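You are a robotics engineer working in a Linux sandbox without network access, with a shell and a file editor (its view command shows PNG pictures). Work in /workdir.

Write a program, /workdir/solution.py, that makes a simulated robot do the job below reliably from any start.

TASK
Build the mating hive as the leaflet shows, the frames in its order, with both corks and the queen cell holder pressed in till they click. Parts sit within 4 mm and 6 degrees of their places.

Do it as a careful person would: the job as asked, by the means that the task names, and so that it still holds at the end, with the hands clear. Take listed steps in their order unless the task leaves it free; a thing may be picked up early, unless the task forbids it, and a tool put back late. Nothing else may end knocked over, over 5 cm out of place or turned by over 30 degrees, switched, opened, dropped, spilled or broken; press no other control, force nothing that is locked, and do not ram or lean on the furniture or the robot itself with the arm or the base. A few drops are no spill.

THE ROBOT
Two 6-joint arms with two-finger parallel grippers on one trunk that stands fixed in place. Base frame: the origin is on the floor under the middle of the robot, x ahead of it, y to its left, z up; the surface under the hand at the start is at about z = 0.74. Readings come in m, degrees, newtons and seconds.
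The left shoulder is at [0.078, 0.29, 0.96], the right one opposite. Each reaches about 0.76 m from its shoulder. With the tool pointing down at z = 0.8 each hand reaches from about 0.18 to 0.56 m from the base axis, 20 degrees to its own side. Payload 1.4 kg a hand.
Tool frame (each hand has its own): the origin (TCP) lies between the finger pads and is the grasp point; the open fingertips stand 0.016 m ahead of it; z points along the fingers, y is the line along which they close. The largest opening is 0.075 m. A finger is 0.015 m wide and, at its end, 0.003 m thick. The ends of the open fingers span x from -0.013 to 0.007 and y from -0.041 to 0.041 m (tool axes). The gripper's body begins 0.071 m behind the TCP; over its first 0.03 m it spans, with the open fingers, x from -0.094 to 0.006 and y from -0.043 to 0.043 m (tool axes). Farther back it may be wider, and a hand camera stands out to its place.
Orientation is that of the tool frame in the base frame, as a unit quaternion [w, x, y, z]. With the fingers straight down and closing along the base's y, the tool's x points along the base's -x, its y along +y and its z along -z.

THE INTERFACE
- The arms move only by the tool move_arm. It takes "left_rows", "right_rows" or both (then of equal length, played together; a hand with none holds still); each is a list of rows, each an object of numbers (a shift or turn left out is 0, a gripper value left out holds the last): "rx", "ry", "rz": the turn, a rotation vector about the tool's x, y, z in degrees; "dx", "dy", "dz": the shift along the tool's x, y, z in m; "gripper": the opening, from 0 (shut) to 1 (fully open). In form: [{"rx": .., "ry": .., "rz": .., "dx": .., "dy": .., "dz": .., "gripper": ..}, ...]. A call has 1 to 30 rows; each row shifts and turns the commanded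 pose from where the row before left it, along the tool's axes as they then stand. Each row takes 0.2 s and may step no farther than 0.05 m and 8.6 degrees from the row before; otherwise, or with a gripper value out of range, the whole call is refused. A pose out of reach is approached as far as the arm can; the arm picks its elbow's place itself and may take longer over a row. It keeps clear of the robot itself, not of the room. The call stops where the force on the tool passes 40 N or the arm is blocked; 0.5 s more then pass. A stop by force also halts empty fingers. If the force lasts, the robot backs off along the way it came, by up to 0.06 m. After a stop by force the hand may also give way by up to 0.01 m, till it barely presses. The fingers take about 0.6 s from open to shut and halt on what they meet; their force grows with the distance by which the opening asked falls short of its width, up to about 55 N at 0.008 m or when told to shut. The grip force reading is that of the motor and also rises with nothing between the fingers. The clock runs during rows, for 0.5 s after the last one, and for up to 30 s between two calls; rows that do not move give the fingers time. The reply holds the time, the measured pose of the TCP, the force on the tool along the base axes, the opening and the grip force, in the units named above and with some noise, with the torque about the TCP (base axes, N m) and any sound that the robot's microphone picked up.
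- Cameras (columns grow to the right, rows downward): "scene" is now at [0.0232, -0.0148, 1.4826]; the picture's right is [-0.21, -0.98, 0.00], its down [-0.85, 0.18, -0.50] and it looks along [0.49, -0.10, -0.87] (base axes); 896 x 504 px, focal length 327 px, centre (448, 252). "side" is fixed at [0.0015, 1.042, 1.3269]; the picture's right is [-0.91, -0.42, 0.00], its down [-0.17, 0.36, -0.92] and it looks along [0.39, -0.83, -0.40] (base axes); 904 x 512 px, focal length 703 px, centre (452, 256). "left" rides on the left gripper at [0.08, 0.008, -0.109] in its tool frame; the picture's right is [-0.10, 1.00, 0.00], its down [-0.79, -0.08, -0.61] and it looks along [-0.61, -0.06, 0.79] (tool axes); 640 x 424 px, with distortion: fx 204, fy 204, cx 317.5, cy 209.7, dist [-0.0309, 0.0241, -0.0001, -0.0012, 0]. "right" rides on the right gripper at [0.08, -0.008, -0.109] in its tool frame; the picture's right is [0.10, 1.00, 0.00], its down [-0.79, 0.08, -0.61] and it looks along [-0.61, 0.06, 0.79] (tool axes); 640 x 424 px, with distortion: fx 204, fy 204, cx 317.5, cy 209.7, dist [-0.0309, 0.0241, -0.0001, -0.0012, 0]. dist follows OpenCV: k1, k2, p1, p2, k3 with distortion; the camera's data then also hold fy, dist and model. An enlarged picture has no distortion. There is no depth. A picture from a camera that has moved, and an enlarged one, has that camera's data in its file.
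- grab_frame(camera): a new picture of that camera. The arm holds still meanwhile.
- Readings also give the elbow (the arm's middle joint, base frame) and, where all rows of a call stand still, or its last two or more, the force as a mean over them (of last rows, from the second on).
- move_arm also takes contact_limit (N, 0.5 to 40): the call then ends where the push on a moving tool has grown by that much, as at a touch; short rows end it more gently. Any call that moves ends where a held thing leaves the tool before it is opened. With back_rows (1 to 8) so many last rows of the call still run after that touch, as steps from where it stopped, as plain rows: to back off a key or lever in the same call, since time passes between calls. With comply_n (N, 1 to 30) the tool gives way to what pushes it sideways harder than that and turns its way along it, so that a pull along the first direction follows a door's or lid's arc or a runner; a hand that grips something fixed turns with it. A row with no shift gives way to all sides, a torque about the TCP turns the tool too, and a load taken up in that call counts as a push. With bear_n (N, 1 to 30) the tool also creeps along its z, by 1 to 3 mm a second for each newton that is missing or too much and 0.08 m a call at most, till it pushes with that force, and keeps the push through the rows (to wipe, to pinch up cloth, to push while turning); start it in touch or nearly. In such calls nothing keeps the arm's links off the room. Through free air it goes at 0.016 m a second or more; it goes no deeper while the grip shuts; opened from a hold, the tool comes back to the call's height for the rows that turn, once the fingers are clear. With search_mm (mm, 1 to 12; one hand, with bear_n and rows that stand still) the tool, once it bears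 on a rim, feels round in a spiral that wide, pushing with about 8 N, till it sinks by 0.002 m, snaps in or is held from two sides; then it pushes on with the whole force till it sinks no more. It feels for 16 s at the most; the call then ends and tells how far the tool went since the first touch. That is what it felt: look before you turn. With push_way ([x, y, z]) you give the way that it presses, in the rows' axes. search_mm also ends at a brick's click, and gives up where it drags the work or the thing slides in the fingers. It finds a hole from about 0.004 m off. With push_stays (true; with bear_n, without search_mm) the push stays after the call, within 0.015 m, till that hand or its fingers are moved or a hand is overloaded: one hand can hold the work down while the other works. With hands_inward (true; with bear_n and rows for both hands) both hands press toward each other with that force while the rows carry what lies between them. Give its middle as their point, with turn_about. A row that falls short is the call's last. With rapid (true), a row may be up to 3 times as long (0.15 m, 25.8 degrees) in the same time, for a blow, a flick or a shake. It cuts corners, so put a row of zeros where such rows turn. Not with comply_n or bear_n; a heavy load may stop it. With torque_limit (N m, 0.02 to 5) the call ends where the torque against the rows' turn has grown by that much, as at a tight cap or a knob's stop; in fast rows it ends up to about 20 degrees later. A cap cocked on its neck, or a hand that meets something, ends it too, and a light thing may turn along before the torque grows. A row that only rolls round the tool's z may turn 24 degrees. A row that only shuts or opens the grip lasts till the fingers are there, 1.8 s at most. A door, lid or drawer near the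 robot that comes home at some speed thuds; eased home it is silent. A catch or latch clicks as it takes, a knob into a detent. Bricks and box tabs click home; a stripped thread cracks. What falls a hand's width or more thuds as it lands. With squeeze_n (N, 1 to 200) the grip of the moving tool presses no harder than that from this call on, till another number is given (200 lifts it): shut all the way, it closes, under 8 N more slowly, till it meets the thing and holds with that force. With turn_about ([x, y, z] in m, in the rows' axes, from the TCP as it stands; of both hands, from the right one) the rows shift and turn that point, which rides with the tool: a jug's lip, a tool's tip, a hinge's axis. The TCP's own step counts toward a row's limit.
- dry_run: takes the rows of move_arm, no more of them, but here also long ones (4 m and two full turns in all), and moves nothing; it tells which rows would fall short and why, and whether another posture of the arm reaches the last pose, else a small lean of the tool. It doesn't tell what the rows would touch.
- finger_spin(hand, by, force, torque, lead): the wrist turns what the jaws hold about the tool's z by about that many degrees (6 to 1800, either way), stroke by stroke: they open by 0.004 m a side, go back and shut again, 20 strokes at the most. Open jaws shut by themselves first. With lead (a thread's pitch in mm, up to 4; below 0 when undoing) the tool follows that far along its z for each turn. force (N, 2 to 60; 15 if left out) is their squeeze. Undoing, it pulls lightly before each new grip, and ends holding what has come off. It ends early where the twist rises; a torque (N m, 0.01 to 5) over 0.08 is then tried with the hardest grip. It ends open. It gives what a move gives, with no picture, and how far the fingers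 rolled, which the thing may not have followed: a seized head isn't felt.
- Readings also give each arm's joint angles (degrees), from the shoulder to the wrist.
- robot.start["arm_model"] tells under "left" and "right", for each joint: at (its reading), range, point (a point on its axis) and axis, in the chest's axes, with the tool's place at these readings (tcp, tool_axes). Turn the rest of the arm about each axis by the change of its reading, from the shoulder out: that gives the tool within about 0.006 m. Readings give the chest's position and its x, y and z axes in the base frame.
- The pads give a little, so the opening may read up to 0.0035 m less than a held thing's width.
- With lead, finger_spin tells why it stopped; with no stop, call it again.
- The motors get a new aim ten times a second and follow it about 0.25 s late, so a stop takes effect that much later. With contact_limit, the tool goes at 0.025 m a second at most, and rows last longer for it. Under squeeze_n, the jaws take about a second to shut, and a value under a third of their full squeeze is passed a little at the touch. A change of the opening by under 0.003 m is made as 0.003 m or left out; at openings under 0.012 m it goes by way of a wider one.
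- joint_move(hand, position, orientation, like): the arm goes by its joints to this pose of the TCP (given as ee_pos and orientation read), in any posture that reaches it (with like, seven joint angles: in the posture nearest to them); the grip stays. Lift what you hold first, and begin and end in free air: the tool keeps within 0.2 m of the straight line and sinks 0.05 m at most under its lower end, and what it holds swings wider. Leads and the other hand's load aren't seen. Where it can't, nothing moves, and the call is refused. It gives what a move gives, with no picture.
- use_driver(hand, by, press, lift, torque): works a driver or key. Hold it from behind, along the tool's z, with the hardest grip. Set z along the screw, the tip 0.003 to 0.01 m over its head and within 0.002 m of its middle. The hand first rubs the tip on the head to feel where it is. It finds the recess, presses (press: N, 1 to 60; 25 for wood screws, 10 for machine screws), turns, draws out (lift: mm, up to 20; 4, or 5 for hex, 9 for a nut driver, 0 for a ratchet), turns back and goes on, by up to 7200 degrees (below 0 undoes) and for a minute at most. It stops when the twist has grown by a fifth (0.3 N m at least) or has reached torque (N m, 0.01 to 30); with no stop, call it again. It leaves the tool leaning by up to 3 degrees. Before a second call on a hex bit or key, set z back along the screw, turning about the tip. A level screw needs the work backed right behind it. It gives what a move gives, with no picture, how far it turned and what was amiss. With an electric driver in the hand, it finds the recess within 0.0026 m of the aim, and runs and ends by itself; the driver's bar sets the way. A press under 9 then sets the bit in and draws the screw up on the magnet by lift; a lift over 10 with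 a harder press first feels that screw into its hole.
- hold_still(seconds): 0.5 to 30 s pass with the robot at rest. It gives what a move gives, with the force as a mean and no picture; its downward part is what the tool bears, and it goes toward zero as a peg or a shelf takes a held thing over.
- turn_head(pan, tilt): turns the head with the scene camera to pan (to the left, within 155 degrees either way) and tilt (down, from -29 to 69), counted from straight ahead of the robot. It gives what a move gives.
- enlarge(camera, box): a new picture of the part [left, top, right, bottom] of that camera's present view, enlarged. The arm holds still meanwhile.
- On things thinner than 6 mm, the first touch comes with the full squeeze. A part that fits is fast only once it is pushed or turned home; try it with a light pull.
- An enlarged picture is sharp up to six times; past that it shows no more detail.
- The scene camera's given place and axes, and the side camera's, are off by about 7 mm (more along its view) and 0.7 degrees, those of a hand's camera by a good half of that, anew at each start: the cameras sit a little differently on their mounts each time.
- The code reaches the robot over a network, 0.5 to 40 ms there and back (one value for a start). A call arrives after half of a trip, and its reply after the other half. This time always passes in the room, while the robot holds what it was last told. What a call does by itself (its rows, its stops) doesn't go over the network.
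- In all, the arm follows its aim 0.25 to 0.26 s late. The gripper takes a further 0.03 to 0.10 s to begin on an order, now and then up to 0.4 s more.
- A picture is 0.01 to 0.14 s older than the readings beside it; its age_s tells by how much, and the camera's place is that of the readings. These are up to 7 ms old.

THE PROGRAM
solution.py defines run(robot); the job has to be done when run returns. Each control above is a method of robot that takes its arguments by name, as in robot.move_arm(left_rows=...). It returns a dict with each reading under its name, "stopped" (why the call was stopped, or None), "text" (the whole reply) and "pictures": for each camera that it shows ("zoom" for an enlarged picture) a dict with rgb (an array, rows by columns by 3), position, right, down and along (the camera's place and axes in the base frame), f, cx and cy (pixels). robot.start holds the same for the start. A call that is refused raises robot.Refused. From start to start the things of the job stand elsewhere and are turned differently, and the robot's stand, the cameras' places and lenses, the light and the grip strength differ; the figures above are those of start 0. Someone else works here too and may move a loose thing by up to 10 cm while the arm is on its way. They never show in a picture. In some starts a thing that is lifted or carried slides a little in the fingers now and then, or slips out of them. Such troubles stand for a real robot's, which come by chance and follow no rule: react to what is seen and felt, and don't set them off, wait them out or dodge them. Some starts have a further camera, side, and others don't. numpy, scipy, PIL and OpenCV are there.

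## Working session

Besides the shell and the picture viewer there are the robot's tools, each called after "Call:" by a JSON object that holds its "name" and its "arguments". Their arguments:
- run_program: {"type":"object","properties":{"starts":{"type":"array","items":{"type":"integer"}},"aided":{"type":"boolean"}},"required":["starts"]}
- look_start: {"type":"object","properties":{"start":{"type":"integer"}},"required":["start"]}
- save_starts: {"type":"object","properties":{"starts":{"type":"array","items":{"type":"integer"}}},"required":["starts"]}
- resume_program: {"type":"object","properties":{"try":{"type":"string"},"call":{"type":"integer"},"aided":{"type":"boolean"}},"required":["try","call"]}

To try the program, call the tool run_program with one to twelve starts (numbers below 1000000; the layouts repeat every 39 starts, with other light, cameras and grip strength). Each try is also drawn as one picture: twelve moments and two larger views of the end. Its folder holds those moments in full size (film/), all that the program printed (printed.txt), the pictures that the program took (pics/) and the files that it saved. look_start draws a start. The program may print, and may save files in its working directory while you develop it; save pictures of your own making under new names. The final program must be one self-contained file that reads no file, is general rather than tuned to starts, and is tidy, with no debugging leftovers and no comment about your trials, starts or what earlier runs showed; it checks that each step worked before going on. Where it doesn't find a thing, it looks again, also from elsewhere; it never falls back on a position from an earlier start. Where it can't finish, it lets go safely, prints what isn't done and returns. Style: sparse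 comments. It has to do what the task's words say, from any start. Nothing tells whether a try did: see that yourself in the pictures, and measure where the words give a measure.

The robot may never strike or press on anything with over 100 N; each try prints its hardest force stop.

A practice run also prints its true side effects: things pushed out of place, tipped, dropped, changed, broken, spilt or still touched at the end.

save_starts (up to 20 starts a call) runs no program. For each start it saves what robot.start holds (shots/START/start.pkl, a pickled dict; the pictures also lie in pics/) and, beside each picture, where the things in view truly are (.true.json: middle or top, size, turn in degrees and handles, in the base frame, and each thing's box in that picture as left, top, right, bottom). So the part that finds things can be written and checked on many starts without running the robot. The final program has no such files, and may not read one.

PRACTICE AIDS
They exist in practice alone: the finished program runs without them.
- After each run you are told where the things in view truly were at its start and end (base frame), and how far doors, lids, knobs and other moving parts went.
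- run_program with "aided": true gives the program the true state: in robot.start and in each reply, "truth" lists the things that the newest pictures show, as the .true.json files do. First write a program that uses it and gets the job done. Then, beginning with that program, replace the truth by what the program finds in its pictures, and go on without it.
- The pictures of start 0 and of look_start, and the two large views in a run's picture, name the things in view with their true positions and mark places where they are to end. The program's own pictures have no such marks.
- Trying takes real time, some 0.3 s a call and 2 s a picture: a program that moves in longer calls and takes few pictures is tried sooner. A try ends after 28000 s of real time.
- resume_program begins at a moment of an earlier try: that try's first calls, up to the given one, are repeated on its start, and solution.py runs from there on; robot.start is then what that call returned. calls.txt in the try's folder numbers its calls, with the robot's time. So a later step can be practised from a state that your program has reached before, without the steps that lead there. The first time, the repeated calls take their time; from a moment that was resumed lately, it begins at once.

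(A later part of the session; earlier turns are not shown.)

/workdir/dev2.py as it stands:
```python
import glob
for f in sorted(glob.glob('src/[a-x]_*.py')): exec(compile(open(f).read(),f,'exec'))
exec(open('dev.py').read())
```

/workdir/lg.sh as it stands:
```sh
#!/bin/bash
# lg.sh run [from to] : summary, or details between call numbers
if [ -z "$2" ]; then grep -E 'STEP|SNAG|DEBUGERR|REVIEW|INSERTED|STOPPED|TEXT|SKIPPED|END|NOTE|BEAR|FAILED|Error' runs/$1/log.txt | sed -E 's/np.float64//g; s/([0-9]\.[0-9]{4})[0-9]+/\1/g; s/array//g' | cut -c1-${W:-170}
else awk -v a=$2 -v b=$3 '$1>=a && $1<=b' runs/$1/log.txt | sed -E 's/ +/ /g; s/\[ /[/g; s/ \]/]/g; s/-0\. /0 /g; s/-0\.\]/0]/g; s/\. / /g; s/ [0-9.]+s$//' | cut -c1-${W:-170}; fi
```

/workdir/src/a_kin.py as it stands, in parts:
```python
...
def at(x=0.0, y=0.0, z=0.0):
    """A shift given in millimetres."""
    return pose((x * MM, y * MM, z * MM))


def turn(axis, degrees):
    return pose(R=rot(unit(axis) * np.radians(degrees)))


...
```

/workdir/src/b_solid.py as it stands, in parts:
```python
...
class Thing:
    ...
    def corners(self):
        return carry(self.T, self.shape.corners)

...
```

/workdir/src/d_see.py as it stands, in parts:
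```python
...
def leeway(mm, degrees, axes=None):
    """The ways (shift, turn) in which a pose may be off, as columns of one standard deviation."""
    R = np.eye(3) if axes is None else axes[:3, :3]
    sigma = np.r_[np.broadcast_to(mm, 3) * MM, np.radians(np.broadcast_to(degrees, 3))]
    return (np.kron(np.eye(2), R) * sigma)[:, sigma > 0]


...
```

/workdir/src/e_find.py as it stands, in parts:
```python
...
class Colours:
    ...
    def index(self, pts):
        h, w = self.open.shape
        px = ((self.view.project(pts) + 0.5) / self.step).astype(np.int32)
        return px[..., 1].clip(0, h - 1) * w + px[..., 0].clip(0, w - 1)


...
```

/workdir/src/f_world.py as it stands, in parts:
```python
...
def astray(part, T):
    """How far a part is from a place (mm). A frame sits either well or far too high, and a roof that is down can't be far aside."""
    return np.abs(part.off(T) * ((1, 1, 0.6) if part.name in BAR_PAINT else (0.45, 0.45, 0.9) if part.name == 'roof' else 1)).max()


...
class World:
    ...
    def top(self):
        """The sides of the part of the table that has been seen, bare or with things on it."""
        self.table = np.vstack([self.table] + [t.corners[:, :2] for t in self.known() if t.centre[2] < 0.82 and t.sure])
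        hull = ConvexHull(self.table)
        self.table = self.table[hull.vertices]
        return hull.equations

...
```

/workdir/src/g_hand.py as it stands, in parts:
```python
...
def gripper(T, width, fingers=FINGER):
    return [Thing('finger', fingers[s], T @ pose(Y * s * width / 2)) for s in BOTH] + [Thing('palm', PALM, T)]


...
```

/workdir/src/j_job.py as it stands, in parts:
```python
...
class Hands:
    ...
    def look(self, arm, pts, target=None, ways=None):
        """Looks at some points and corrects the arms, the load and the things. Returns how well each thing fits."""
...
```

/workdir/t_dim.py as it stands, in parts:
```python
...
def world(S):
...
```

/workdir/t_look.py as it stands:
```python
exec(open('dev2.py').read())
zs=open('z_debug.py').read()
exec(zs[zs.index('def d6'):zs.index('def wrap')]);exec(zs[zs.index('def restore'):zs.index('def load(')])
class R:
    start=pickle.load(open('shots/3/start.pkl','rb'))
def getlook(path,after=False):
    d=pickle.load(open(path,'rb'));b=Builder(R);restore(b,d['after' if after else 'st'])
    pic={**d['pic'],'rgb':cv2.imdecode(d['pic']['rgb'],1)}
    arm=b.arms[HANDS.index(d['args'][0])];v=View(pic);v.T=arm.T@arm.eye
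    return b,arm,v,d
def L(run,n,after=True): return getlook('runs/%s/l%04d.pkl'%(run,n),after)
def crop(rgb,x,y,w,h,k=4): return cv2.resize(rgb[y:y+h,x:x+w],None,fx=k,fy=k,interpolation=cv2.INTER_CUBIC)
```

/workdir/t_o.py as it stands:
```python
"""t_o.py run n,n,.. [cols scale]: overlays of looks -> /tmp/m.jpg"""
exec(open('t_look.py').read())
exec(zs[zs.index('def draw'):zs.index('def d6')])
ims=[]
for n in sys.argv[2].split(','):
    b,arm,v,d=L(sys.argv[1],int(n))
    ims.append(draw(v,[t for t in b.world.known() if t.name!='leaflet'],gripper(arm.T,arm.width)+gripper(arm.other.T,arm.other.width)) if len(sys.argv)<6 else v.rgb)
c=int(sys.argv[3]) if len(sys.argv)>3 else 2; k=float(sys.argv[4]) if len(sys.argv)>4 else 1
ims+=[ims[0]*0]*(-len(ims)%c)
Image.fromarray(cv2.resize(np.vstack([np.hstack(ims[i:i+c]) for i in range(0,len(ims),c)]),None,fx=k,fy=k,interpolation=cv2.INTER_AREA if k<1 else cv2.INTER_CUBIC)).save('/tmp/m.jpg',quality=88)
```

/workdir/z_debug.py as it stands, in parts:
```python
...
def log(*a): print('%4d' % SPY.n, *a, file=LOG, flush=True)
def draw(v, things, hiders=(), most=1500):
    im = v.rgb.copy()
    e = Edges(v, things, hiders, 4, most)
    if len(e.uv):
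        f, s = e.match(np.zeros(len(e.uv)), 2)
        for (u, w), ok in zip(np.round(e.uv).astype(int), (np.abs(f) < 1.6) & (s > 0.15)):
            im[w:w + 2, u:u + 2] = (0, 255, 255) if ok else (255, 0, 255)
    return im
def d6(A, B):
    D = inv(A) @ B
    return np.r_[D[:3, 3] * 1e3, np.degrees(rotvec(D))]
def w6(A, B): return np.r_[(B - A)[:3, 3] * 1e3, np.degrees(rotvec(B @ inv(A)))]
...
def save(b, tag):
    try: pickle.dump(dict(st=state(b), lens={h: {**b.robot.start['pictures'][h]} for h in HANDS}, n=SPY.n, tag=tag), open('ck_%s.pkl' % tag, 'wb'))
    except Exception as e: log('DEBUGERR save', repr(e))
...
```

View /tmp/m.jpg

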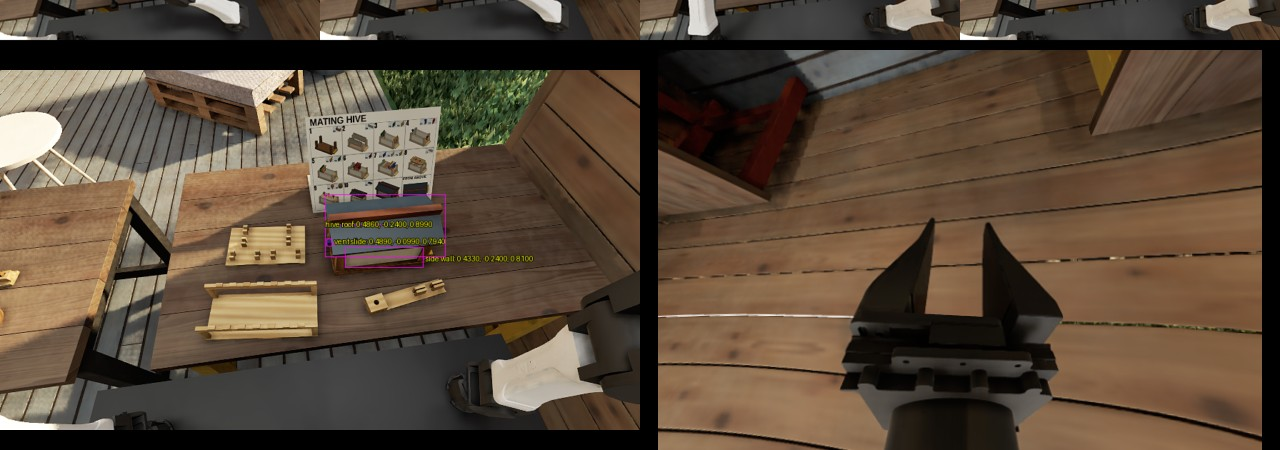

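```bash
cd /workdir; for r in runs/02[01]_start* runs/019_start*; do n=$(grep 'STEP 18' $r/log.txt | awk '{print $1}'); [ -z "$n" ] && continue; echo "$r $(awk -v a=$n '$1>=a' $r/log.txt | grep -E 'hive moved' | sed -E 's/.*rel (\[[^]]*\]).*yaw ([-0-9.]+).*/\1/; s/ +/ /g' | tail -3 | tr '\n' ' ') | $(awk -v a=$n '$1>=a' $r/log.txt | grep -A1 'before confirm' | grep look | sed -E 's/ +/ /g; s/.*arm//' | tail -1| cut -c1-110)"; done; cat > t_r1.py <<'E'
exec(open('t_look.py').read())
for ways in (((3,3,2.5),(1,1,.5)),((3,3,4),(3,1.5,.7)),((4,4,5),(5,2,1))):
    b,arm,v,d=L(sys.argv[1],int(sys.argv[2]),False)
    arm.picture=lambda pts:v
    part=b.world['roof'];T0=part.T;A=arm.T
    sh=b.look(arm,d['args'][1],part,leeway(*ways))
    print(ways,sh[part],d6(T0,part.T).round(1),w6(A,arm.T).round(1), astray(part,b.world['hive'].T@at(0,0,118)@turn(Z,180*(part.T[:3,0]@b.world['hive'].T[:3,0]<0))))
E
python3 t_r1.py 021_start64 774
```

```text
runs/020_start21 [ -6.9 0.6 196.5] [ -5. -0.6 173.7] [ -3.6 0.4 160.8]  | [ 0.4 0.7 -3.7 0.5 0.3 -0.2] m0.61 | roof 0.65/313 [ 0.3 0.4 1. 0.4 -0.6 -0.4] T:roof[ 3. 0. -4.] 0.8s
runs/020_start22 [ 1.4 -0.1 168.3] [ 0.9 0.6 168.8] [ -0. 0.7 154.2]  | [-0.1 0.2 -0.2 0.1 -0.1 0. ] m0.85 | roof 0.96/306 [-0.1 0.4 0.2 0. -0. 0.3] T:roof[ 9. -10. 0.] 0.3s
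runs/020_start23 [ 0.8 -0.8 203.9] [ 0.2 -0.7 168.3] [ 0.2 1.6 154.6]  | [-0.7 1. -0.6 -0. -0. 0.2] m0.82 | roof 0.78/333 [ 0.3 -0. 0.5 -0. -0.3 0.2] T:roof[-1. 9. 1.] 0.3s
runs/020_start24 [ -1.3 -0.2 203.9] [ 1.5 -0.3 169.4] [ -1. 0.4 154.5]  | [ 0.4 1.2 0.3 -0. 0.1 0.2] m0.89 | roof 0.95/310 [-0.4 0. 0.5 -0.1 0.2 -0.1] T:roof[ 4. -8. 1.] 0.2s
runs/020_start25 [ -8.3 0.5 201.9] [ -3.8 0.6 174.5] [ -3.1 1.4 160.5]  | [ 1. 0.7 0.5 0.2 -0.3 0.2] m0.53 | roof 0.38/315 [-2.3 0.3 -8.7 0.5 0.9 -1.8] T:roof[ -8. -63. 22.] BAD side w
runs/020_start27 [ -0.6 -0.4 200.8] [ -0.6 -0.1 167.4] [ 0.9 0.3 154.3]  | [-0.5 1.2 -0.4 0. 0. 0. ] m0.85 | roof 0.91/330 [ 0.1 0. -0.1 0.1 0.2 0.1] T:roof[ -7. -11. -0.] 0.3s
runs/020_start29 [ -3.8 -1.8 159.6] [ -3.6 -2.4 159.2] [ -3.5 -2.7 159.3]  |  220 DEBUGERR look ValueError('<<run_path>.Thing object at 0x7fbf2827e9d0> is not in list')
runs/020_start30 [ -4.4 2. 194.1] [ -3. -0.4 170.5] [ -0.4 -0.2 159.2]  | [-0.2 1.2 0. 0.1 0. 0.1] m0.83 | roof 0.92/324 [-0.2 -0.5 0.6 -0.2 -0.3 -0. ] T:roof[ 2. -2. 2.] BAD vent slid
runs/021_start33 [ -4.7 -1.2 177.4] [ -5.8 -0.7 180.1] [ -5. -0.6 164. ]  | [ 0.8 0.9 0.7 -0.1 -0.1 0.1] m0.92 | roof 0.99/308 [-1. -0.3 0.3 -0.2 0. -0.2] 0.7s
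runs/021_start35 [ -1.6 -1.6 177.3] [ -3.7 0.5 175.2] [ -4.7 0.1 160.2]  | [ 0.6 0.8 0.6 -0. 0.1 0.2] m0.87 | roof 0.92/313 [-0.6 0.3 0.4 0.1 0.1 -0.1] 0.7s
runs/021_start36 [ -9.2 -1.8 202.2] [ -3.6 1.3 174.3] [ -0.2 -2.6 160.2]  | [-1.4 1.3 0.5 -0. -0.1 0.1] m0.90 | roof 0.97/310 [ 0.3 -0.3 -0.7 -0.2 0.1 0.3] 0.6s
runs/021_start37 [ -0.2 1.9 167.6] [ 0.3 -0.4 168.4] [ 0.7 0.6 153.4]  | [-0.2 -0.8 0.9 -0. -0.1 -0.1] m0.96 | roof 0.98/311 [-0.1 0.1 -0. 0. 0.1 0. ] 0.6s
runs/021_start59 [ 4.1 -0.2 169. ] [ -0.1 -0.6 168.4] [ 0.7 0.9 153.3]  | [-0.5 0. 0.4 -0. 0. -0. ] m0.90 | roof 0.93/307 [-0. -0.1 0. 0.1 0.2 -0. ] 0.6s
runs/021_start63 [ 0.8 0.1 166.7] [ -0.2 1.3 170.4] [ 1.2 2.2 154.7]  | [-1.3 1. -0. -0. 0.1 0. ] m0.94 | roof 0.95/312 [-0. 0.5 -0.3 -0. 0.2 -0. ] 0.6s
runs/021_start64 [ -3.4 0.7 174.8] [ -4.6 0.7 175.4] [ -0.3 -2.6 159.7]  | [-1.6 2.9 -2.8 0.4 0.8 -0. ] m0.55 | roof 0.58/312 [-0.4 0.7 0.8 0.2 -0.6 -0.1] 1.2s
runs/021_start69 [ -3. -1.2 176.9] [ -4.2 1.7 177.5] [ -3.4 -0.6 160.8]  | [-0.1 2. -0.6 0.1 0.2 0.2] m0.84 | roof 0.98/319 [-2.6 -0.7 0.5 -0.5 -0.1 -0.2] 1.0s
runs/021_start70 [ -0.9 1.4 175. ] [ -5. 0.5 176.7] [ -2.1 0.7 160.7]  | [ 0.4 0.6 -0.8 0. 0. 0.1] m0.88 | roof 1.00/315 [-0.6 0.3 0.3 -0.1 -0.4 0. ] 0.6s
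runs/019_start20  | [ 0. -0.1 2. -0. -0.4 0.1] m0.87 | roof 0.89/314 [ 0.2 0.1 -0.1 -0.1 0.5 -0.1] T:roof[-2. 1. -1.] 0.8s
runs/019_start21  | [-0.9 -0.1 0.1 0. -0. 0.1] m0.93 | roof 0.94/329 [ 0.4 -0. 0.2 -0.1 -0. 0.1] T:roof[-4. -5. 0.] 0.7s
runs/019_start22  | [-0.7 -0.3 0.4 -0. 0. 0.1] m0.96 | roof 0.98/309 [ 0.1 -0.4 -0.1 -0.1 -0.1 -0. ] T:roof[ 10. -10. 0.] 0.6s
runs/019_start23  | [-1.2 1.3 0.3 0. -0.1 0.2] m0.86 | roof 0.89/330 [ 0.3 0.1 -0.1 0.2 -0.1 0.1] T:roof[-3. 7. 0.] 0.7s
runs/019_start24  | [-0.7 1.1 0. -0. -0.1 0. ] m0.95 | roof 0.98/312 [-0. 0.1 -0.3 0. 0.3 0.1] T:roof[ 1. -8. -0.] 0.8s
runs/019_start25  | [ 0.4 0.2 -0.8 0.1 -0.1 0.1] m0.82 | roof 0.99/316 [-0.6 1. 4.2 -2. -0.3 -0.2] T:roof[-2. 7. -2.] 1.1s
runs/019_start26  | [-1.2 0.8 0.4 -0.1 -0.1 0.1] m0.95 | roof 0.99/306 [ 0.1 -0.1 -0.6 -0.1 0.1 0.2] T:roof[-3. 2. -1.] 0.7s
runs/019_start27  | [-0.6 1.5 -0. 0.1 0.1 0.1] m0.86 | roof 0.95/319 [ 0.4 1.1 -0.3 -0.3 -0.1 0.2] T:roof[ -8. -12. 1.] 0.8s
runs/019_start28  | [-1.1 0.5 0.2 -0.1 0.2 0.2] m0.94 | roof 0.96/310 [-0.3 0.3 -0. -0.1 0.3 -0.1] T:roof[-6. 9. -0.] 0.6s
runs/019_start29  | [-0.1 1.4 0.1 -0.1 0.1 0.1] m0.84 | roof 0.93/308 [-0.1 -0.3 0.2 0.2 0. -0.1] T:roof[10. 7. -0.] 0.9s
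runs/019_start30  | [-0.4 1.7 1.2 0.1 0. 0.2] m0.92 | roof 1.00/323 [-0.8 -0.6 1.2 -0.2 0.2 0.2] T:roof[ 2. -3. 1.] 0.7s
runs/019_start31  | 
((3, 3, 2.5), (1, 1, 0.5)) (np.float64(0.9735144298702516), 310) [-1.  -2.7  0.7  3.1  0.2  0. ] [-1.6  3.2 -2.9  0.4  0.8 -0. ] 4.804653814807192
((3, 3, 4), (3, 1.5, 0.7)) (np.float64(0.973779230300811), 310) [-0.9 -2.5  1.2  3.2  0.2  0. ] [-1.6  3.1 -2.4  0.4  0.8  0. ] 5.316207851795929
((4, 4, 5), (5, 2, 1)) (np.float64(0.962920244530607), 311) [-1.3 -2.4  1.5  3.2  0.2  0. ] [-1.5  3.1 -2.   0.3  0.7  0. ] 5.645600851774746
```

```bash
cd /workdir; W=230 ./lg.sh 021_start37 | grep -n -i -E 'slide' | head -20; python3 t_o.py 021_start38 51,53,55,57,59,118,120,122 2 0.75 2>&1 | tail -3; W=200 ./lg.sh 021_start38 44 62;  W=200 ./lg.sh 021_start38 112 128
```

```text
4:  35 NOTE search [] missing ['vent slide']
5:  40 NOTE search [] missing ['vent slide']
6:  43 NOTE search [] missing ['vent slide']
7:  45 NOTE search [('vent slide', ([ 412.2, -219.5,  750.5]), ([-0. ,  0.9,  0.4]), np.True_)] missing []
11:  70 NOTE search [('holder', ([672. , -96.2, 750.8]), ([ 1., -0.,  0.]), np.True_), ('vent slide', ([ 413.3, -226.3,  750.3]), ([0. , 0.9, 0.5]), np.True_)] missing []
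12:  70 REVIEW missing [] [('entrance slide', ([ 271.1, -396.8,  749.9])), ('holder', ([672. , -96.2, 750.8])), ('vent slide', ([ 413.3, -226.3,  750.3]))]
15:  70 NOTE set_aside vent slide  [ 413.3 -226.3  750.3]
16:  74 NOTE fetch vent slide  [ 413.3 -226.2  749.9]
17:  87 NOTE scan  ['vent slide']
18:  89 NOTE search [('vent slide', ([ 296.3, -173.4,  758.6]), ([ 0.1, -1. ,  0.2]), np.True_)] missing []
22: 114 NOTE search [('vent slide', ([ 295. , -168.6,  745.5]), ([-0. ,  0.9,  0.4]), np.True_)] missing []
23: 114 REVIEW missing [] [('leaflet', ([ 783.1, -116.2,  875.5])), ('vent slide', ([ 295. , -168.6,  745.5]))]
28: 114 NOTE slide None inf None False
30: 114 NOTE slide drag 4.0817 right [-41.1  -1.9   0.    0.    0.    0. ]
34: 142 NOTE slide drag 3.8235 right [-13.3   3.6   0.    0.    0.    2.8]
38: 168 NOTE slide None inf None False
41: 168 NOTE slide drag 40.0952 right [-43.7  -5.1   0.   -0.   -0.   20.4]
46: 194 NOTE slide drag 35.6868 right [-31.3  -8.6   0.   -0.   -0.    7.5]
70: 454 STEP 4 vent slide real 1852s clock 1148
73: 497 STEP 5 entrance slide real 1981s clock 1237
 44 go l [-51 16 110 66 70 103.] qerr [0 0 -0.1 0.5 0.2 0] sag [0.2 -0.3 0.1 -0.1 -0.5 0.7]
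 45 look l f345 arm[-0.8 0.4 -0.4 -0.1 -0.2 0.3] m0.68 BAD dark frame 0.21/48
 45 NOTE search [('cork', array([233.2, 442.8, 752.8]), array([1., -0., 0]), np.False_)] missing []
 46 go l [-29 10 96 73 92 -12.] qerr [0 -0.1 0.1 -0.4 -0.6 0.9] sag [0.2 -0.2 0 0.3 0.2 -0.2]
 47 look l f345 arm[0.4 -0.7 1.1 -0.4 -0.2 0.] m0.68
 47 NOTE search [('cork', array([219.8, 441.5, 752.1]), array([1., -0., 0]), np.True_)] missing []
 47 PLAN vent slide right hand over 10.6 [0 0.5 54.1] x z [0 -1 -0.3] S [435 -10.2 962.4]
 47 NOTE set_aside entrance slide [200.7 -190.8 744.6]
 48 grip l [49.5] ->50.0
 50 go l [64 64 44 60 66 3.] qerr [0.3 -1.1 1.3 -0.3 0.3 0] sag [-0.1 0.9 -1.3 0.7 -0.1 -0.2]
 51 look l f514 arm[2.5 3.4 -5.5 1.1 -0.2 0.3] m0.72 | entrance slide 0.72/340 [0.1 0.8 1.4 -0.1 1.5 0.1]
 51 NOTE fetch entrance slide [200.9 -190 745.7]
 52 go l [64 66 46 57 64 3.] qerr [-0.2 0.9 -1.5 0.7 0.1 -0.1] sag [0.1 0 0.2 0 -0.2 -0.1]
 53 look l f516 arm[-0.5 0.4 -0.3 0.3 -0.1 0.1] m0.72 | entrance slide 0.71/342 [0.2 -0.1 -0.4 -0.7 1.1 -0.9]
 54 glide l err [0.1 1.5 1.9 0.1 -0.4 -0.2] F [0.4 0.9 2.9]
 55 look l f513 arm[1.4 1.1 -0.2 0.1 -0.1 0.1] m0.56 | entrance slide 0.53/345 [-0.2 -0.1 1.3 1.6 -0.5 0.2]
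 56 glide l err [0.6 2.3 1.9 -0.1 -0.2 -0.4] F [-1.5 7.5 2.3]
 57 look l f516 arm[0.7 0.3 -0.5 0.1 -0.1 0] m0.56 | entrance slide 0.53/345 [-0.2 0.2 0.2 0 0 0.1]
 58 glide l err [1.3 2.3 1.5 -0.2 -0.3 -0.3] F [4.9 -4.9 4.7]
 59 look l f516 arm[0.1 0.1 -0.3 0 0 0.] m0.54 | entrance slide 0.53/345 [0.1 0.2 0.1 0.1 0 -0.1]
 60 grip l [38 33 0 0.] ->30.8
 60 SNAG the fingers have no sound hold of the entrance slide ['sort_out', '<genexpr>', 'free', 'set_aside', 'fetch']
 60 RECOVER
 61 grip l [49.5] ->49.6
 62 glide l err [-1.9 1.1 -3.6 0.3 0 0.1] F [2.3 -5.6 -1.]
 112 look r f349 arm[1.1 -0.2 3.8 0.4 -0.6 -0.3] m0.64
 112 NOTE search [] missing ['cork']
 113 go r [-61 -10 130 53 115 86.] qerr [0.2 0.3 -0.3 0.7 -0.4 0.7] sag [-0.3 -0.1 0.3 -0.6 0.1 -0.5]
 114 look r f348 arm[3.5 3.1 -1.3 0.6 -0.5 0.4] m0.95
 114 NOTE search [] missing ['cork']
 114 PLAN vent slide right hand over 10.2 [0 -3.9 53.] x z [0 -1 -0.3] S [435 -10.2 962.4]
 114 NOTE set_aside entrance slide [198.4 -189.2 745.5]
 115 grip r [55.8] ->56.0
 117 go r [17 -16 140 53 86 47.] qerr [-0.5 0.2 0.1 -0.5 0.3 -0.3] sag [0.2 -0.3 0.3 -0.1 -0.2 -0.2]
 118 look r f517 arm[1.9 -1.2 0 -0.1 -0.4 -0.2] m0.89 | entrance slide 0.91/229 [-0.2 0.1 -1.4 0.1 0.4 0.2]
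 118 NOTE fetch entrance slide [198.3 -189.1 743.8]
 119 go r [17 -1 152 26 85 47.] qerr [-0.2 -0.1 0.3 0 -0.4 -0.3] sag [0.4 -0.2 0 -0.1 0.1 0.2]
 120 look r f514 arm[1.1 0.5 -0.4 0.1 -0.2 0.2] m0.84 | entrance slide 0.80/33 [0.1 0 0.2 0.2 0.2 0.]
 121 glide r err [-0.2 0.3 0.8 0 0 0.5] F [-1.3 -1.3 1.6]
 122 look r f513 arm[0 0 0 0 0 0.] m0.11 | entrance slide 0.00/0 [0 0 0 0 0 0.]
 123 TEXT heard: thud, thud
 123 grip r [47.8 38 33 0 0.] ->0.0
 123 SNAG the fingers have no sound hold of the entrance slide ['sort_out', '<genexpr>', 'free', 'set_aside', 'fetch']
 123 RECOVER
 124 grip r [55.8] ->56.0
 125 glide r err [-0.2 1.3 -0.2 0 0.1 -0.2] F [-0.2 1.1 -1.4]
 127 go r [-110 0 65 85 90 0.] qerr [0.8 -0.4 0.2 -0.3 0.4 0.8] sag [-0.4 0.2 -0.2 0.2 -0.2 -0.6]
```

View /tmp/m.jpg

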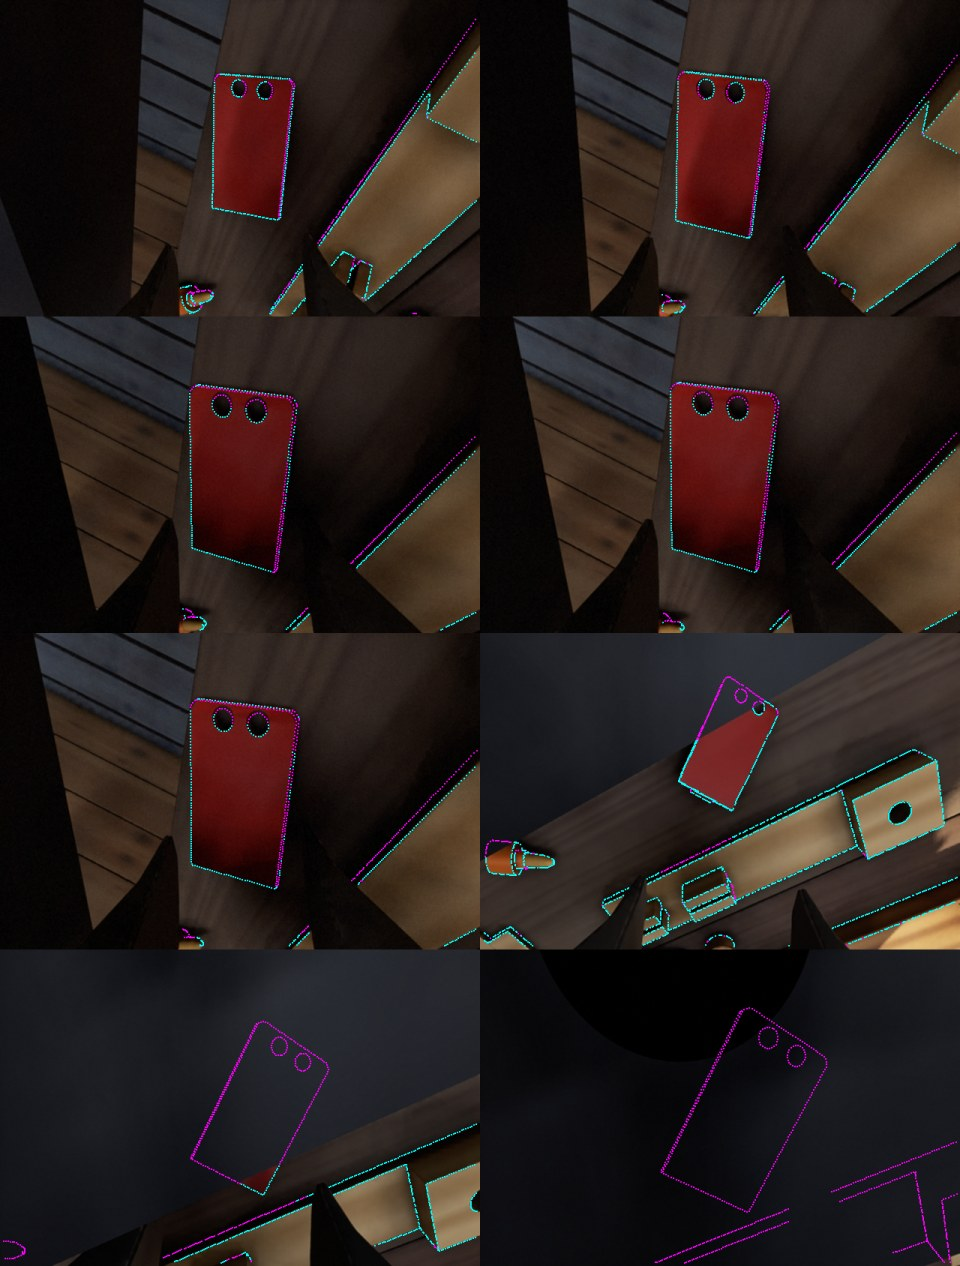

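```bash
cd /workdir; W=210 ./lg.sh 021_start37 497 530 | head -40; ls runs/021_start37/l05* | head -5
```

```text
 497 look l f513 arm[-1 -0.8 0.4 0.1 0 -0.2] m0.77 | vent slide 0.68/311 [-0.6 -1.8 0 -2.4 0.1 -0.1]
 497 INSERTED 
 497 STEP 5 entrance slide real 1981s clock 1237
 497 PLAN entrance slide right hand over 12.8 [0 4 54.] x z [0 -1 0.] S [368.8 -35 1027.6]
 500 go l [-110 0 65 85 90 0.] qerr [0.1 -0.1 0.3 -0.1 -0.3 0.1] sag [-0.2 0.1 -0.9 0.7 0.2 0.1]
 501 grip r [50.] ->50.4
 503 go r [-26 10 135 34 86 -31.] qerr [-0.4 -1.2 1.1 0.2 0.1 0.2] sag [0.1 0.4 0.7 -1.3 -0.2 -0.6]
 504 look r f513 arm[1.9 1.2 -0.2 0.3 -0.3 -0.1] m0.93 | entrance slide 0.97/232 [4.2 -14.1 -15.3 -4.9 1.9 -1.1]
 504 PLAN entrance slide NONE [0, 0]
 504 NOTE set_aside entrance slide [274.7 -407.3 734.]
 504 NOTE shove entrance slide [274.7 -407.3 734.]
 504 NOTE slide None inf None False
 504 SNAG no way to get at the entrance slide ['_run_code', '<module>', 'run', 'step', 'advance']
 504 RECOVER
 505 grip r [50.4] ->50.4
 506 glide r err [0.6 0.8 -1.5 -0.3 -0.2 0.2] F [0 0.4 -1.6]
 508 go r [-110 0 65 85 90 0.] qerr [0.7 0.9 -0.7 -0.5 0.3 -0.6] sag [-0.5 -0.6 1.4 -0.8 -0.4 0]
 515 NOTE search [] missing []
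 515 REVIEW missing [] [('leaflet', array([780.2, -115.8, 875.5]))]
 515 PLAN entrance slide NONE [0, 0]
 515 NOTE set_aside entrance slide [274.7 -407.3 734.]
 515 NOTE shove entrance slide [274.7 -407.3 734.]
 515 NOTE slide None inf None False
 515 SNAG no way to get at the entrance slide ['_run_code', '<module>', 'run', 'step', 'advance']
 515 RECOVER
 522 NOTE search [] missing []
 522 REVIEW missing [] []
 522 PLAN entrance slide NONE [0, 0]
 522 NOTE set_aside entrance slide [274.7 -407.3 734.]
 522 NOTE shove entrance slide [274.7 -407.3 734.]
 522 NOTE slide None inf None False
 522 SNAG no way to get at the entrance slide ['_run_code', '<module>', 'run', 'step', 'advance']
 522 RECOVER
 529 NOTE search [] missing []
 529 REVIEW missing [] []
 529 PLAN entrance slide NONE [0, 0]
 529 NOTE set_aside entrance slide [274.7 -407.3 734.]
 529 NOTE shove entrance slide [274.7 -407.3 734.]
 529 NOTE slide None inf None False
 529 SNAG no way to get at the entrance slide ['_run_code', '<module>', 'run', 'step', 'advance']
runs/021_start37/l0504.pkl
runs/021_start37/l0561.pkl
runs/021_start37/l0563.pkl
runs/021_start37/l0565.pkl
runs/021_start37/l0568.pkl
```

```bash
cd /workdir; cat > t_e.py <<'E'
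exec(open('t_look.py').read())
exec(zs[zs.index('def draw'):zs.index('def d6')])
b,arm,v,d=L('021_start37',504)
p=b.world['entrance slide']; np.set_printoptions(precision=3,suppress=True)
print(p.T, p.corners.min(0), p.corners.max(0)); print(b.world.top()); print(b.world.table)
im=draw(v,[p],gripper(arm.T,arm.width))
s=np.array(Image.open('runs/021_start37/s0013.jpg')); print(s.shape)
Image.fromarray(np.hstack([v.rgb,im])).save('/tmp/m.jpg',quality=90)
E
python3 t_e.py; grep -n 'slide' src/c_shapes.py; sed -n '/def slide/,/^$/p' src/c_shapes.py
```

```text
[[ 0.083  0.021 -0.996  0.306]
 [-0.996  0.016 -0.083 -0.405]
 [ 0.015  1.     0.023  0.742]
 [ 0.     0.     0.     1.   ]] [ 0.242 -0.428  0.724] [ 0.307 -0.387  0.745]
[[ 1.     0.019 -0.783]
 [ 0.04   0.999 -0.461]
 [-0.996 -0.091  0.202]
 [-0.991 -0.135  0.183]
 [ 0.988 -0.154 -0.88 ]
 [-0.    -1.    -0.74 ]
 [-0.494  0.87  -0.162]
 [-0.999  0.041  0.253]
 [-0.998  0.066  0.262]
 [-0.992  0.127  0.24 ]
 [-0.997  0.082  0.257]
 [-0.     1.    -0.435]
 [-0.023  1.    -0.42 ]]
[[ 0.795 -0.614]
 [ 0.775  0.43 ]
 [ 0.65   0.435]
 [ 0.645  0.435]
 [ 0.43   0.43 ]
 [ 0.286  0.348]
 [ 0.286  0.348]
 [ 0.285  0.338]
 [ 0.238 -0.379]
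 [ 0.238 -0.382]
 [ 0.241 -0.418]
 [ 0.285 -0.74 ]
 [ 0.775 -0.74 ]]
(990, 2640, 3)
42:def slide_shape(paint, holes):
115:    'entrance slide': slide_shape('scarlet', [(-6, 5, 7), (6, 5, 7)]), 'feeder': feeder_shape(),
116:    'vent slide': slide_shape('blue', itertools.product((-7, 0, 7), (18.5, 26.5, 34.5), [3])),
def slide_shape(paint, holes):
    plate = slab([(s * x, z) for x, z in ((16, 0), (18, 2), (18, 62)) for s in BOTH], 3, paint)
    return Shape([plate, block(13.8, (-18.5, -1.5), (46, 62), paint)], [bore(*hole, 3) for hole in holes])
```

View /tmp/m.jpg

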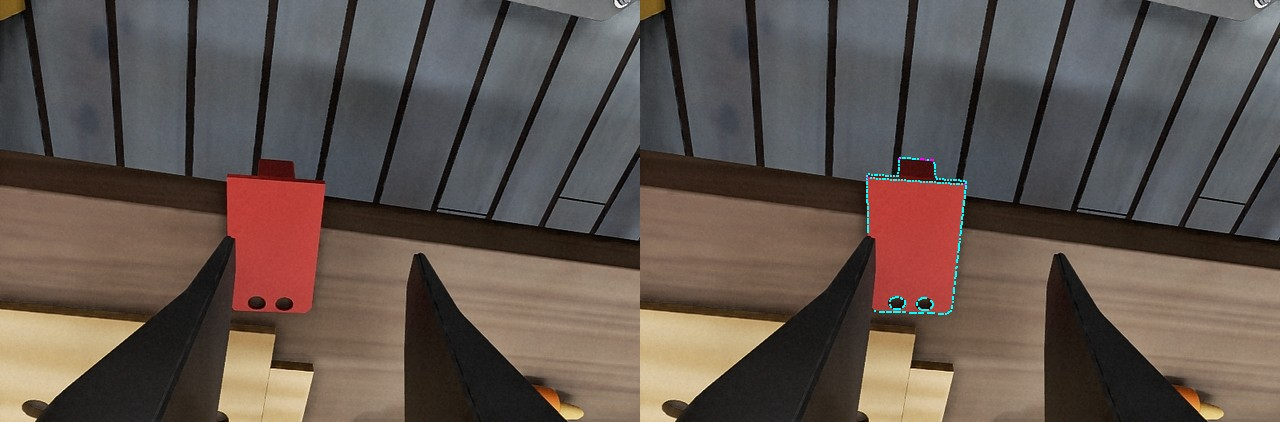

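```bash
cd /workdir; W=210 ./lg.sh 021_start38 | grep -E 'cork' | grep -v "search \[\]" | head -40; ls runs/021_start38/s*.jpg | head -40 | tr '\n' ' '; sed -n '/^def find(/,/^def find_leaflet/p' src/e_find.py
```

```text
  43 NOTE search [('cork', ([377.6, 401.1, 752.5]), ([ 1. ,  0. , -0.1]), np.False_)] missing []
  45 NOTE search [('cork', ([233.2, 442.8, 752.8]), ([ 1., -0., -0.]), np.False_)] missing []
  47 NOTE search [('cork', ([219.8, 441.5, 752.1]), ([ 1., -0., -0.]), np.True_)] missing []
  72 NOTE search [('cork', ([317.6, -36.4, 750.7]), ([0., 0., 1.]), np.False_)] missing []
  72 REVIEW missing [] [('entrance slide', ([ 198.7, -188.4,  746.2])), ('cork', ([317.6, -36.4, 750.7]))]
  79 NOTE search [('cork', ([224.5, 433.4, 750.3]), ([-0.,  0.,  1.]), np.False_)] missing []
 104 NOTE search [('cork', ([370. ,  14.5, 750.8]), ([ 0., -0.,  1.]), np.False_)] missing []
 106 NOTE search [('cork', ([306. , -53.5, 752.2]), ([ 1., -0., -0.]), np.False_)] missing []
 134 NOTE search [('cork', ([317.4, -35.9, 751.1]), ([0., 0., 1.]), np.False_)] missing ['entrance slide']
 134 REVIEW missing ['entrance slide'] [('cork', ([317.4, -35.9, 751.1]))]
 144 NOTE search [('cork', ([331. , 399.9, 752.4]), ([ 1., -0., -0.]), np.True_)] missing ['entrance slide']
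 174 NOTE set_aside cork  [ 336.4 -257.   750.7]
 177 NOTE fetch cork  [ 336.3 -257.7  750.8]
 190 NOTE scan  ['cork']
 193 NOTE search [('cork', ([ 264.1, -368.1,  750.2]), ([-0., -0.,  1.]), np.True_)] missing ['entrance slide']
 219 NOTE search [('cork', ([317.4, -36.3, 750.8]), ([-0.,  0.,  1.]), np.False_)] missing ['entrance slide']
 219 REVIEW missing ['entrance slide'] [('leaflet', ([688.6, -77.1, 875.5])), ('holder', ([ 215. , -392.2,  752.1])), ('cork', ([317.4, -36.3, 750.8]))]
 314 NOTE search [('cork', ([483.4,  -5.9, 750.6]), ([ 0., -0.,  1.]), np.False_)] missing ['entrance slide']
 314 REVIEW missing ['entrance slide'] [('leaflet', ([692.2, -77.5, 875.5])), ('cork', ([483.4,  -5.9, 750.6]))]
 357 NOTE search [('cork', ([483.8,  -5.4, 750.8]), ([0., 0., 1.]), np.False_)] missing ['entrance slide']
 357 REVIEW missing ['entrance slide'] [('cork', ([483.8,  -5.4, 750.8]))]
 499 NOTE search [('cork', ([ 154.3, -592.6,  750.6]), ([-0.,  0.,  1.]), np.False_)] missing ['entrance slide']
 499 REVIEW missing ['entrance slide'] [('cork', ([ 154.3, -592.6,  750.6]))]
 557 NOTE search [('cork', ([ 154.1, -592.4,  750.9]), ([ 0., -0.,  1.]), np.False_)] missing ['entrance slide']
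 557 REVIEW missing ['entrance slide'] [('cork', ([ 154.1, -592.4,  750.9]))]
 611 NOTE search [('cork', ([505.7, -33.1, 751. ]), ([-0.,  0.,  1.]), np.False_)] missing ['entrance slide']
 611 REVIEW missing ['entrance slide'] [('cork', ([505.7, -33.1, 751. ]))]
 673 NOTE search [('cork', ([ 154. , -592.8,  750.9]), ([ 0., -0.,  1.]), np.False_)] missing ['entrance slide']
 673 REVIEW missing ['entrance slide'] [('feeder', ([ 315.5, -106.5,  781.5])), ('cork', ([ 154. , -592.8,  750.9]))]
 727 NOTE search [('cork', ([ 153.4, -596. ,  752.1]), ([ 1.,  0., -0.]), np.False_)] missing ['entrance slide']
 727 REVIEW missing ['entrance slide'] [('leaflet', ([691. , -77.3, 875.5])), ('cork', ([ 153.4, -596. ,  752.1]))]
 783 NOTE search [('cork', ([504.9, -32.6, 750.8]), ([ 0., -0.,  1.]), np.False_)] missing ['entrance slide']
 783 REVIEW missing ['entrance slide'] [('cork', ([504.9, -32.6, 750.8]))]
 833 NOTE search [('cork', ([ 155.9, -592.1,  752.1]), ([1., 0., 0.]), np.False_)] missing ['entrance slide']
 833 REVIEW missing ['entrance slide'] [('feeder', ([ 315.9, -107.4,  781.4])), ('cork', ([ 155.9, -592.1,  752.1]))]
runs/021_start38/s0013.jpg runs/021_start38/s0035.jpg runs/021_start38/s0040.jpg runs/021_start38/s0043.jpg runs/021_start38/s0045.jpg runs/021_start38/s0047.jpg runs/021_start38/s0072.jpg runs/021_start38/s0075.jpg runs/021_start38/s0079.jpg runs/021_start38/s0081.jpg runs/021_start38/s0085.jpg runs/021_start38/s0090.jpg runs/021_start38/s0095.jpg runs/021_start38/s0102.jpg runs/021_start38/s0104.jpg runs/021_start38/s0106.jpg runs/021_start38/s0109.jpg runs/021_start38/s0112.jpg runs/021_start38/s0114.jpg runs/021_start38/s0134.jpg runs/021_start38/s0137.jpg runs/021_start38/s0139.jpg runs/021_start38/s0144.jpg runs/021_start38/s0146.jpg runs/021_start38/s0151.jpg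 runs/021_start38/s0153.jpg runs/021_start38/s0156.jpg runs/021_start38/s0159.jpg runs/021_start38/s0163.jpg runs/021_start38/s0166.jpg runs/021_start38/s0172.jpg runs/021_start38/s0174.jpg runs/021_start38/s0193.jpg runs/021_start38/s0219.jpg runs/021_start38/s0314.jpg runs/021_start38/s0357.jpg runs/021_start38/s0451.jpg runs/021_start38/s0454.jpg runs/021_start38/s0457.jpg runs/021_start38/s0462.jpg def find(colours, groups, hiders, allowed=anywhere, lean=1.2, good=0.85):
    """Where one of some groups is in the view, fitted to its edges: (merit, things)."""
    best = (0.0, None)
    for most in (4, 5, 7, 10):
        rng = np.random.default_rng(most)
        guesses = sorted(((s, k, T) for k, g in enumerate(groups) for s, T in propose(colours, g, rng, allowed, most)), key=lambda g: -g[0])
        for score, k, T in guesses[:1 + (most - 1) * min(len(groups), 3)]:
            if score < max(0.05, 0.5 * guesses[0][0]):
                break
            things = [Thing(t.name, t.shape, T @ t.T) for t in groups[k]]
            centre, slack = things[0].centre, max(3.0, 70 * things[0].shape.radius)
            ways = np.hstack([leeway((slack, slack, max(4 + lean / 3, 0.9 * slack)), 0, sight_axes(colours.view, centre)), leeway(0, (lean, lean, 4))])
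            merit = merit_of(fit([colours.view], things, hiders, [Unknown(things, centre, ways)], 150))
            if slack > 5 and 0.2 < merit < 0.8:
                merit = merit_of(fit([colours.view], things, hiders, [Unknown(things, things[0].centre, 0.7 * ways)], 150))
            merit += 0.5 * score
            if merit > best[0]:
                best = merit, things
        if best[0] > good:
            break
    return best
```

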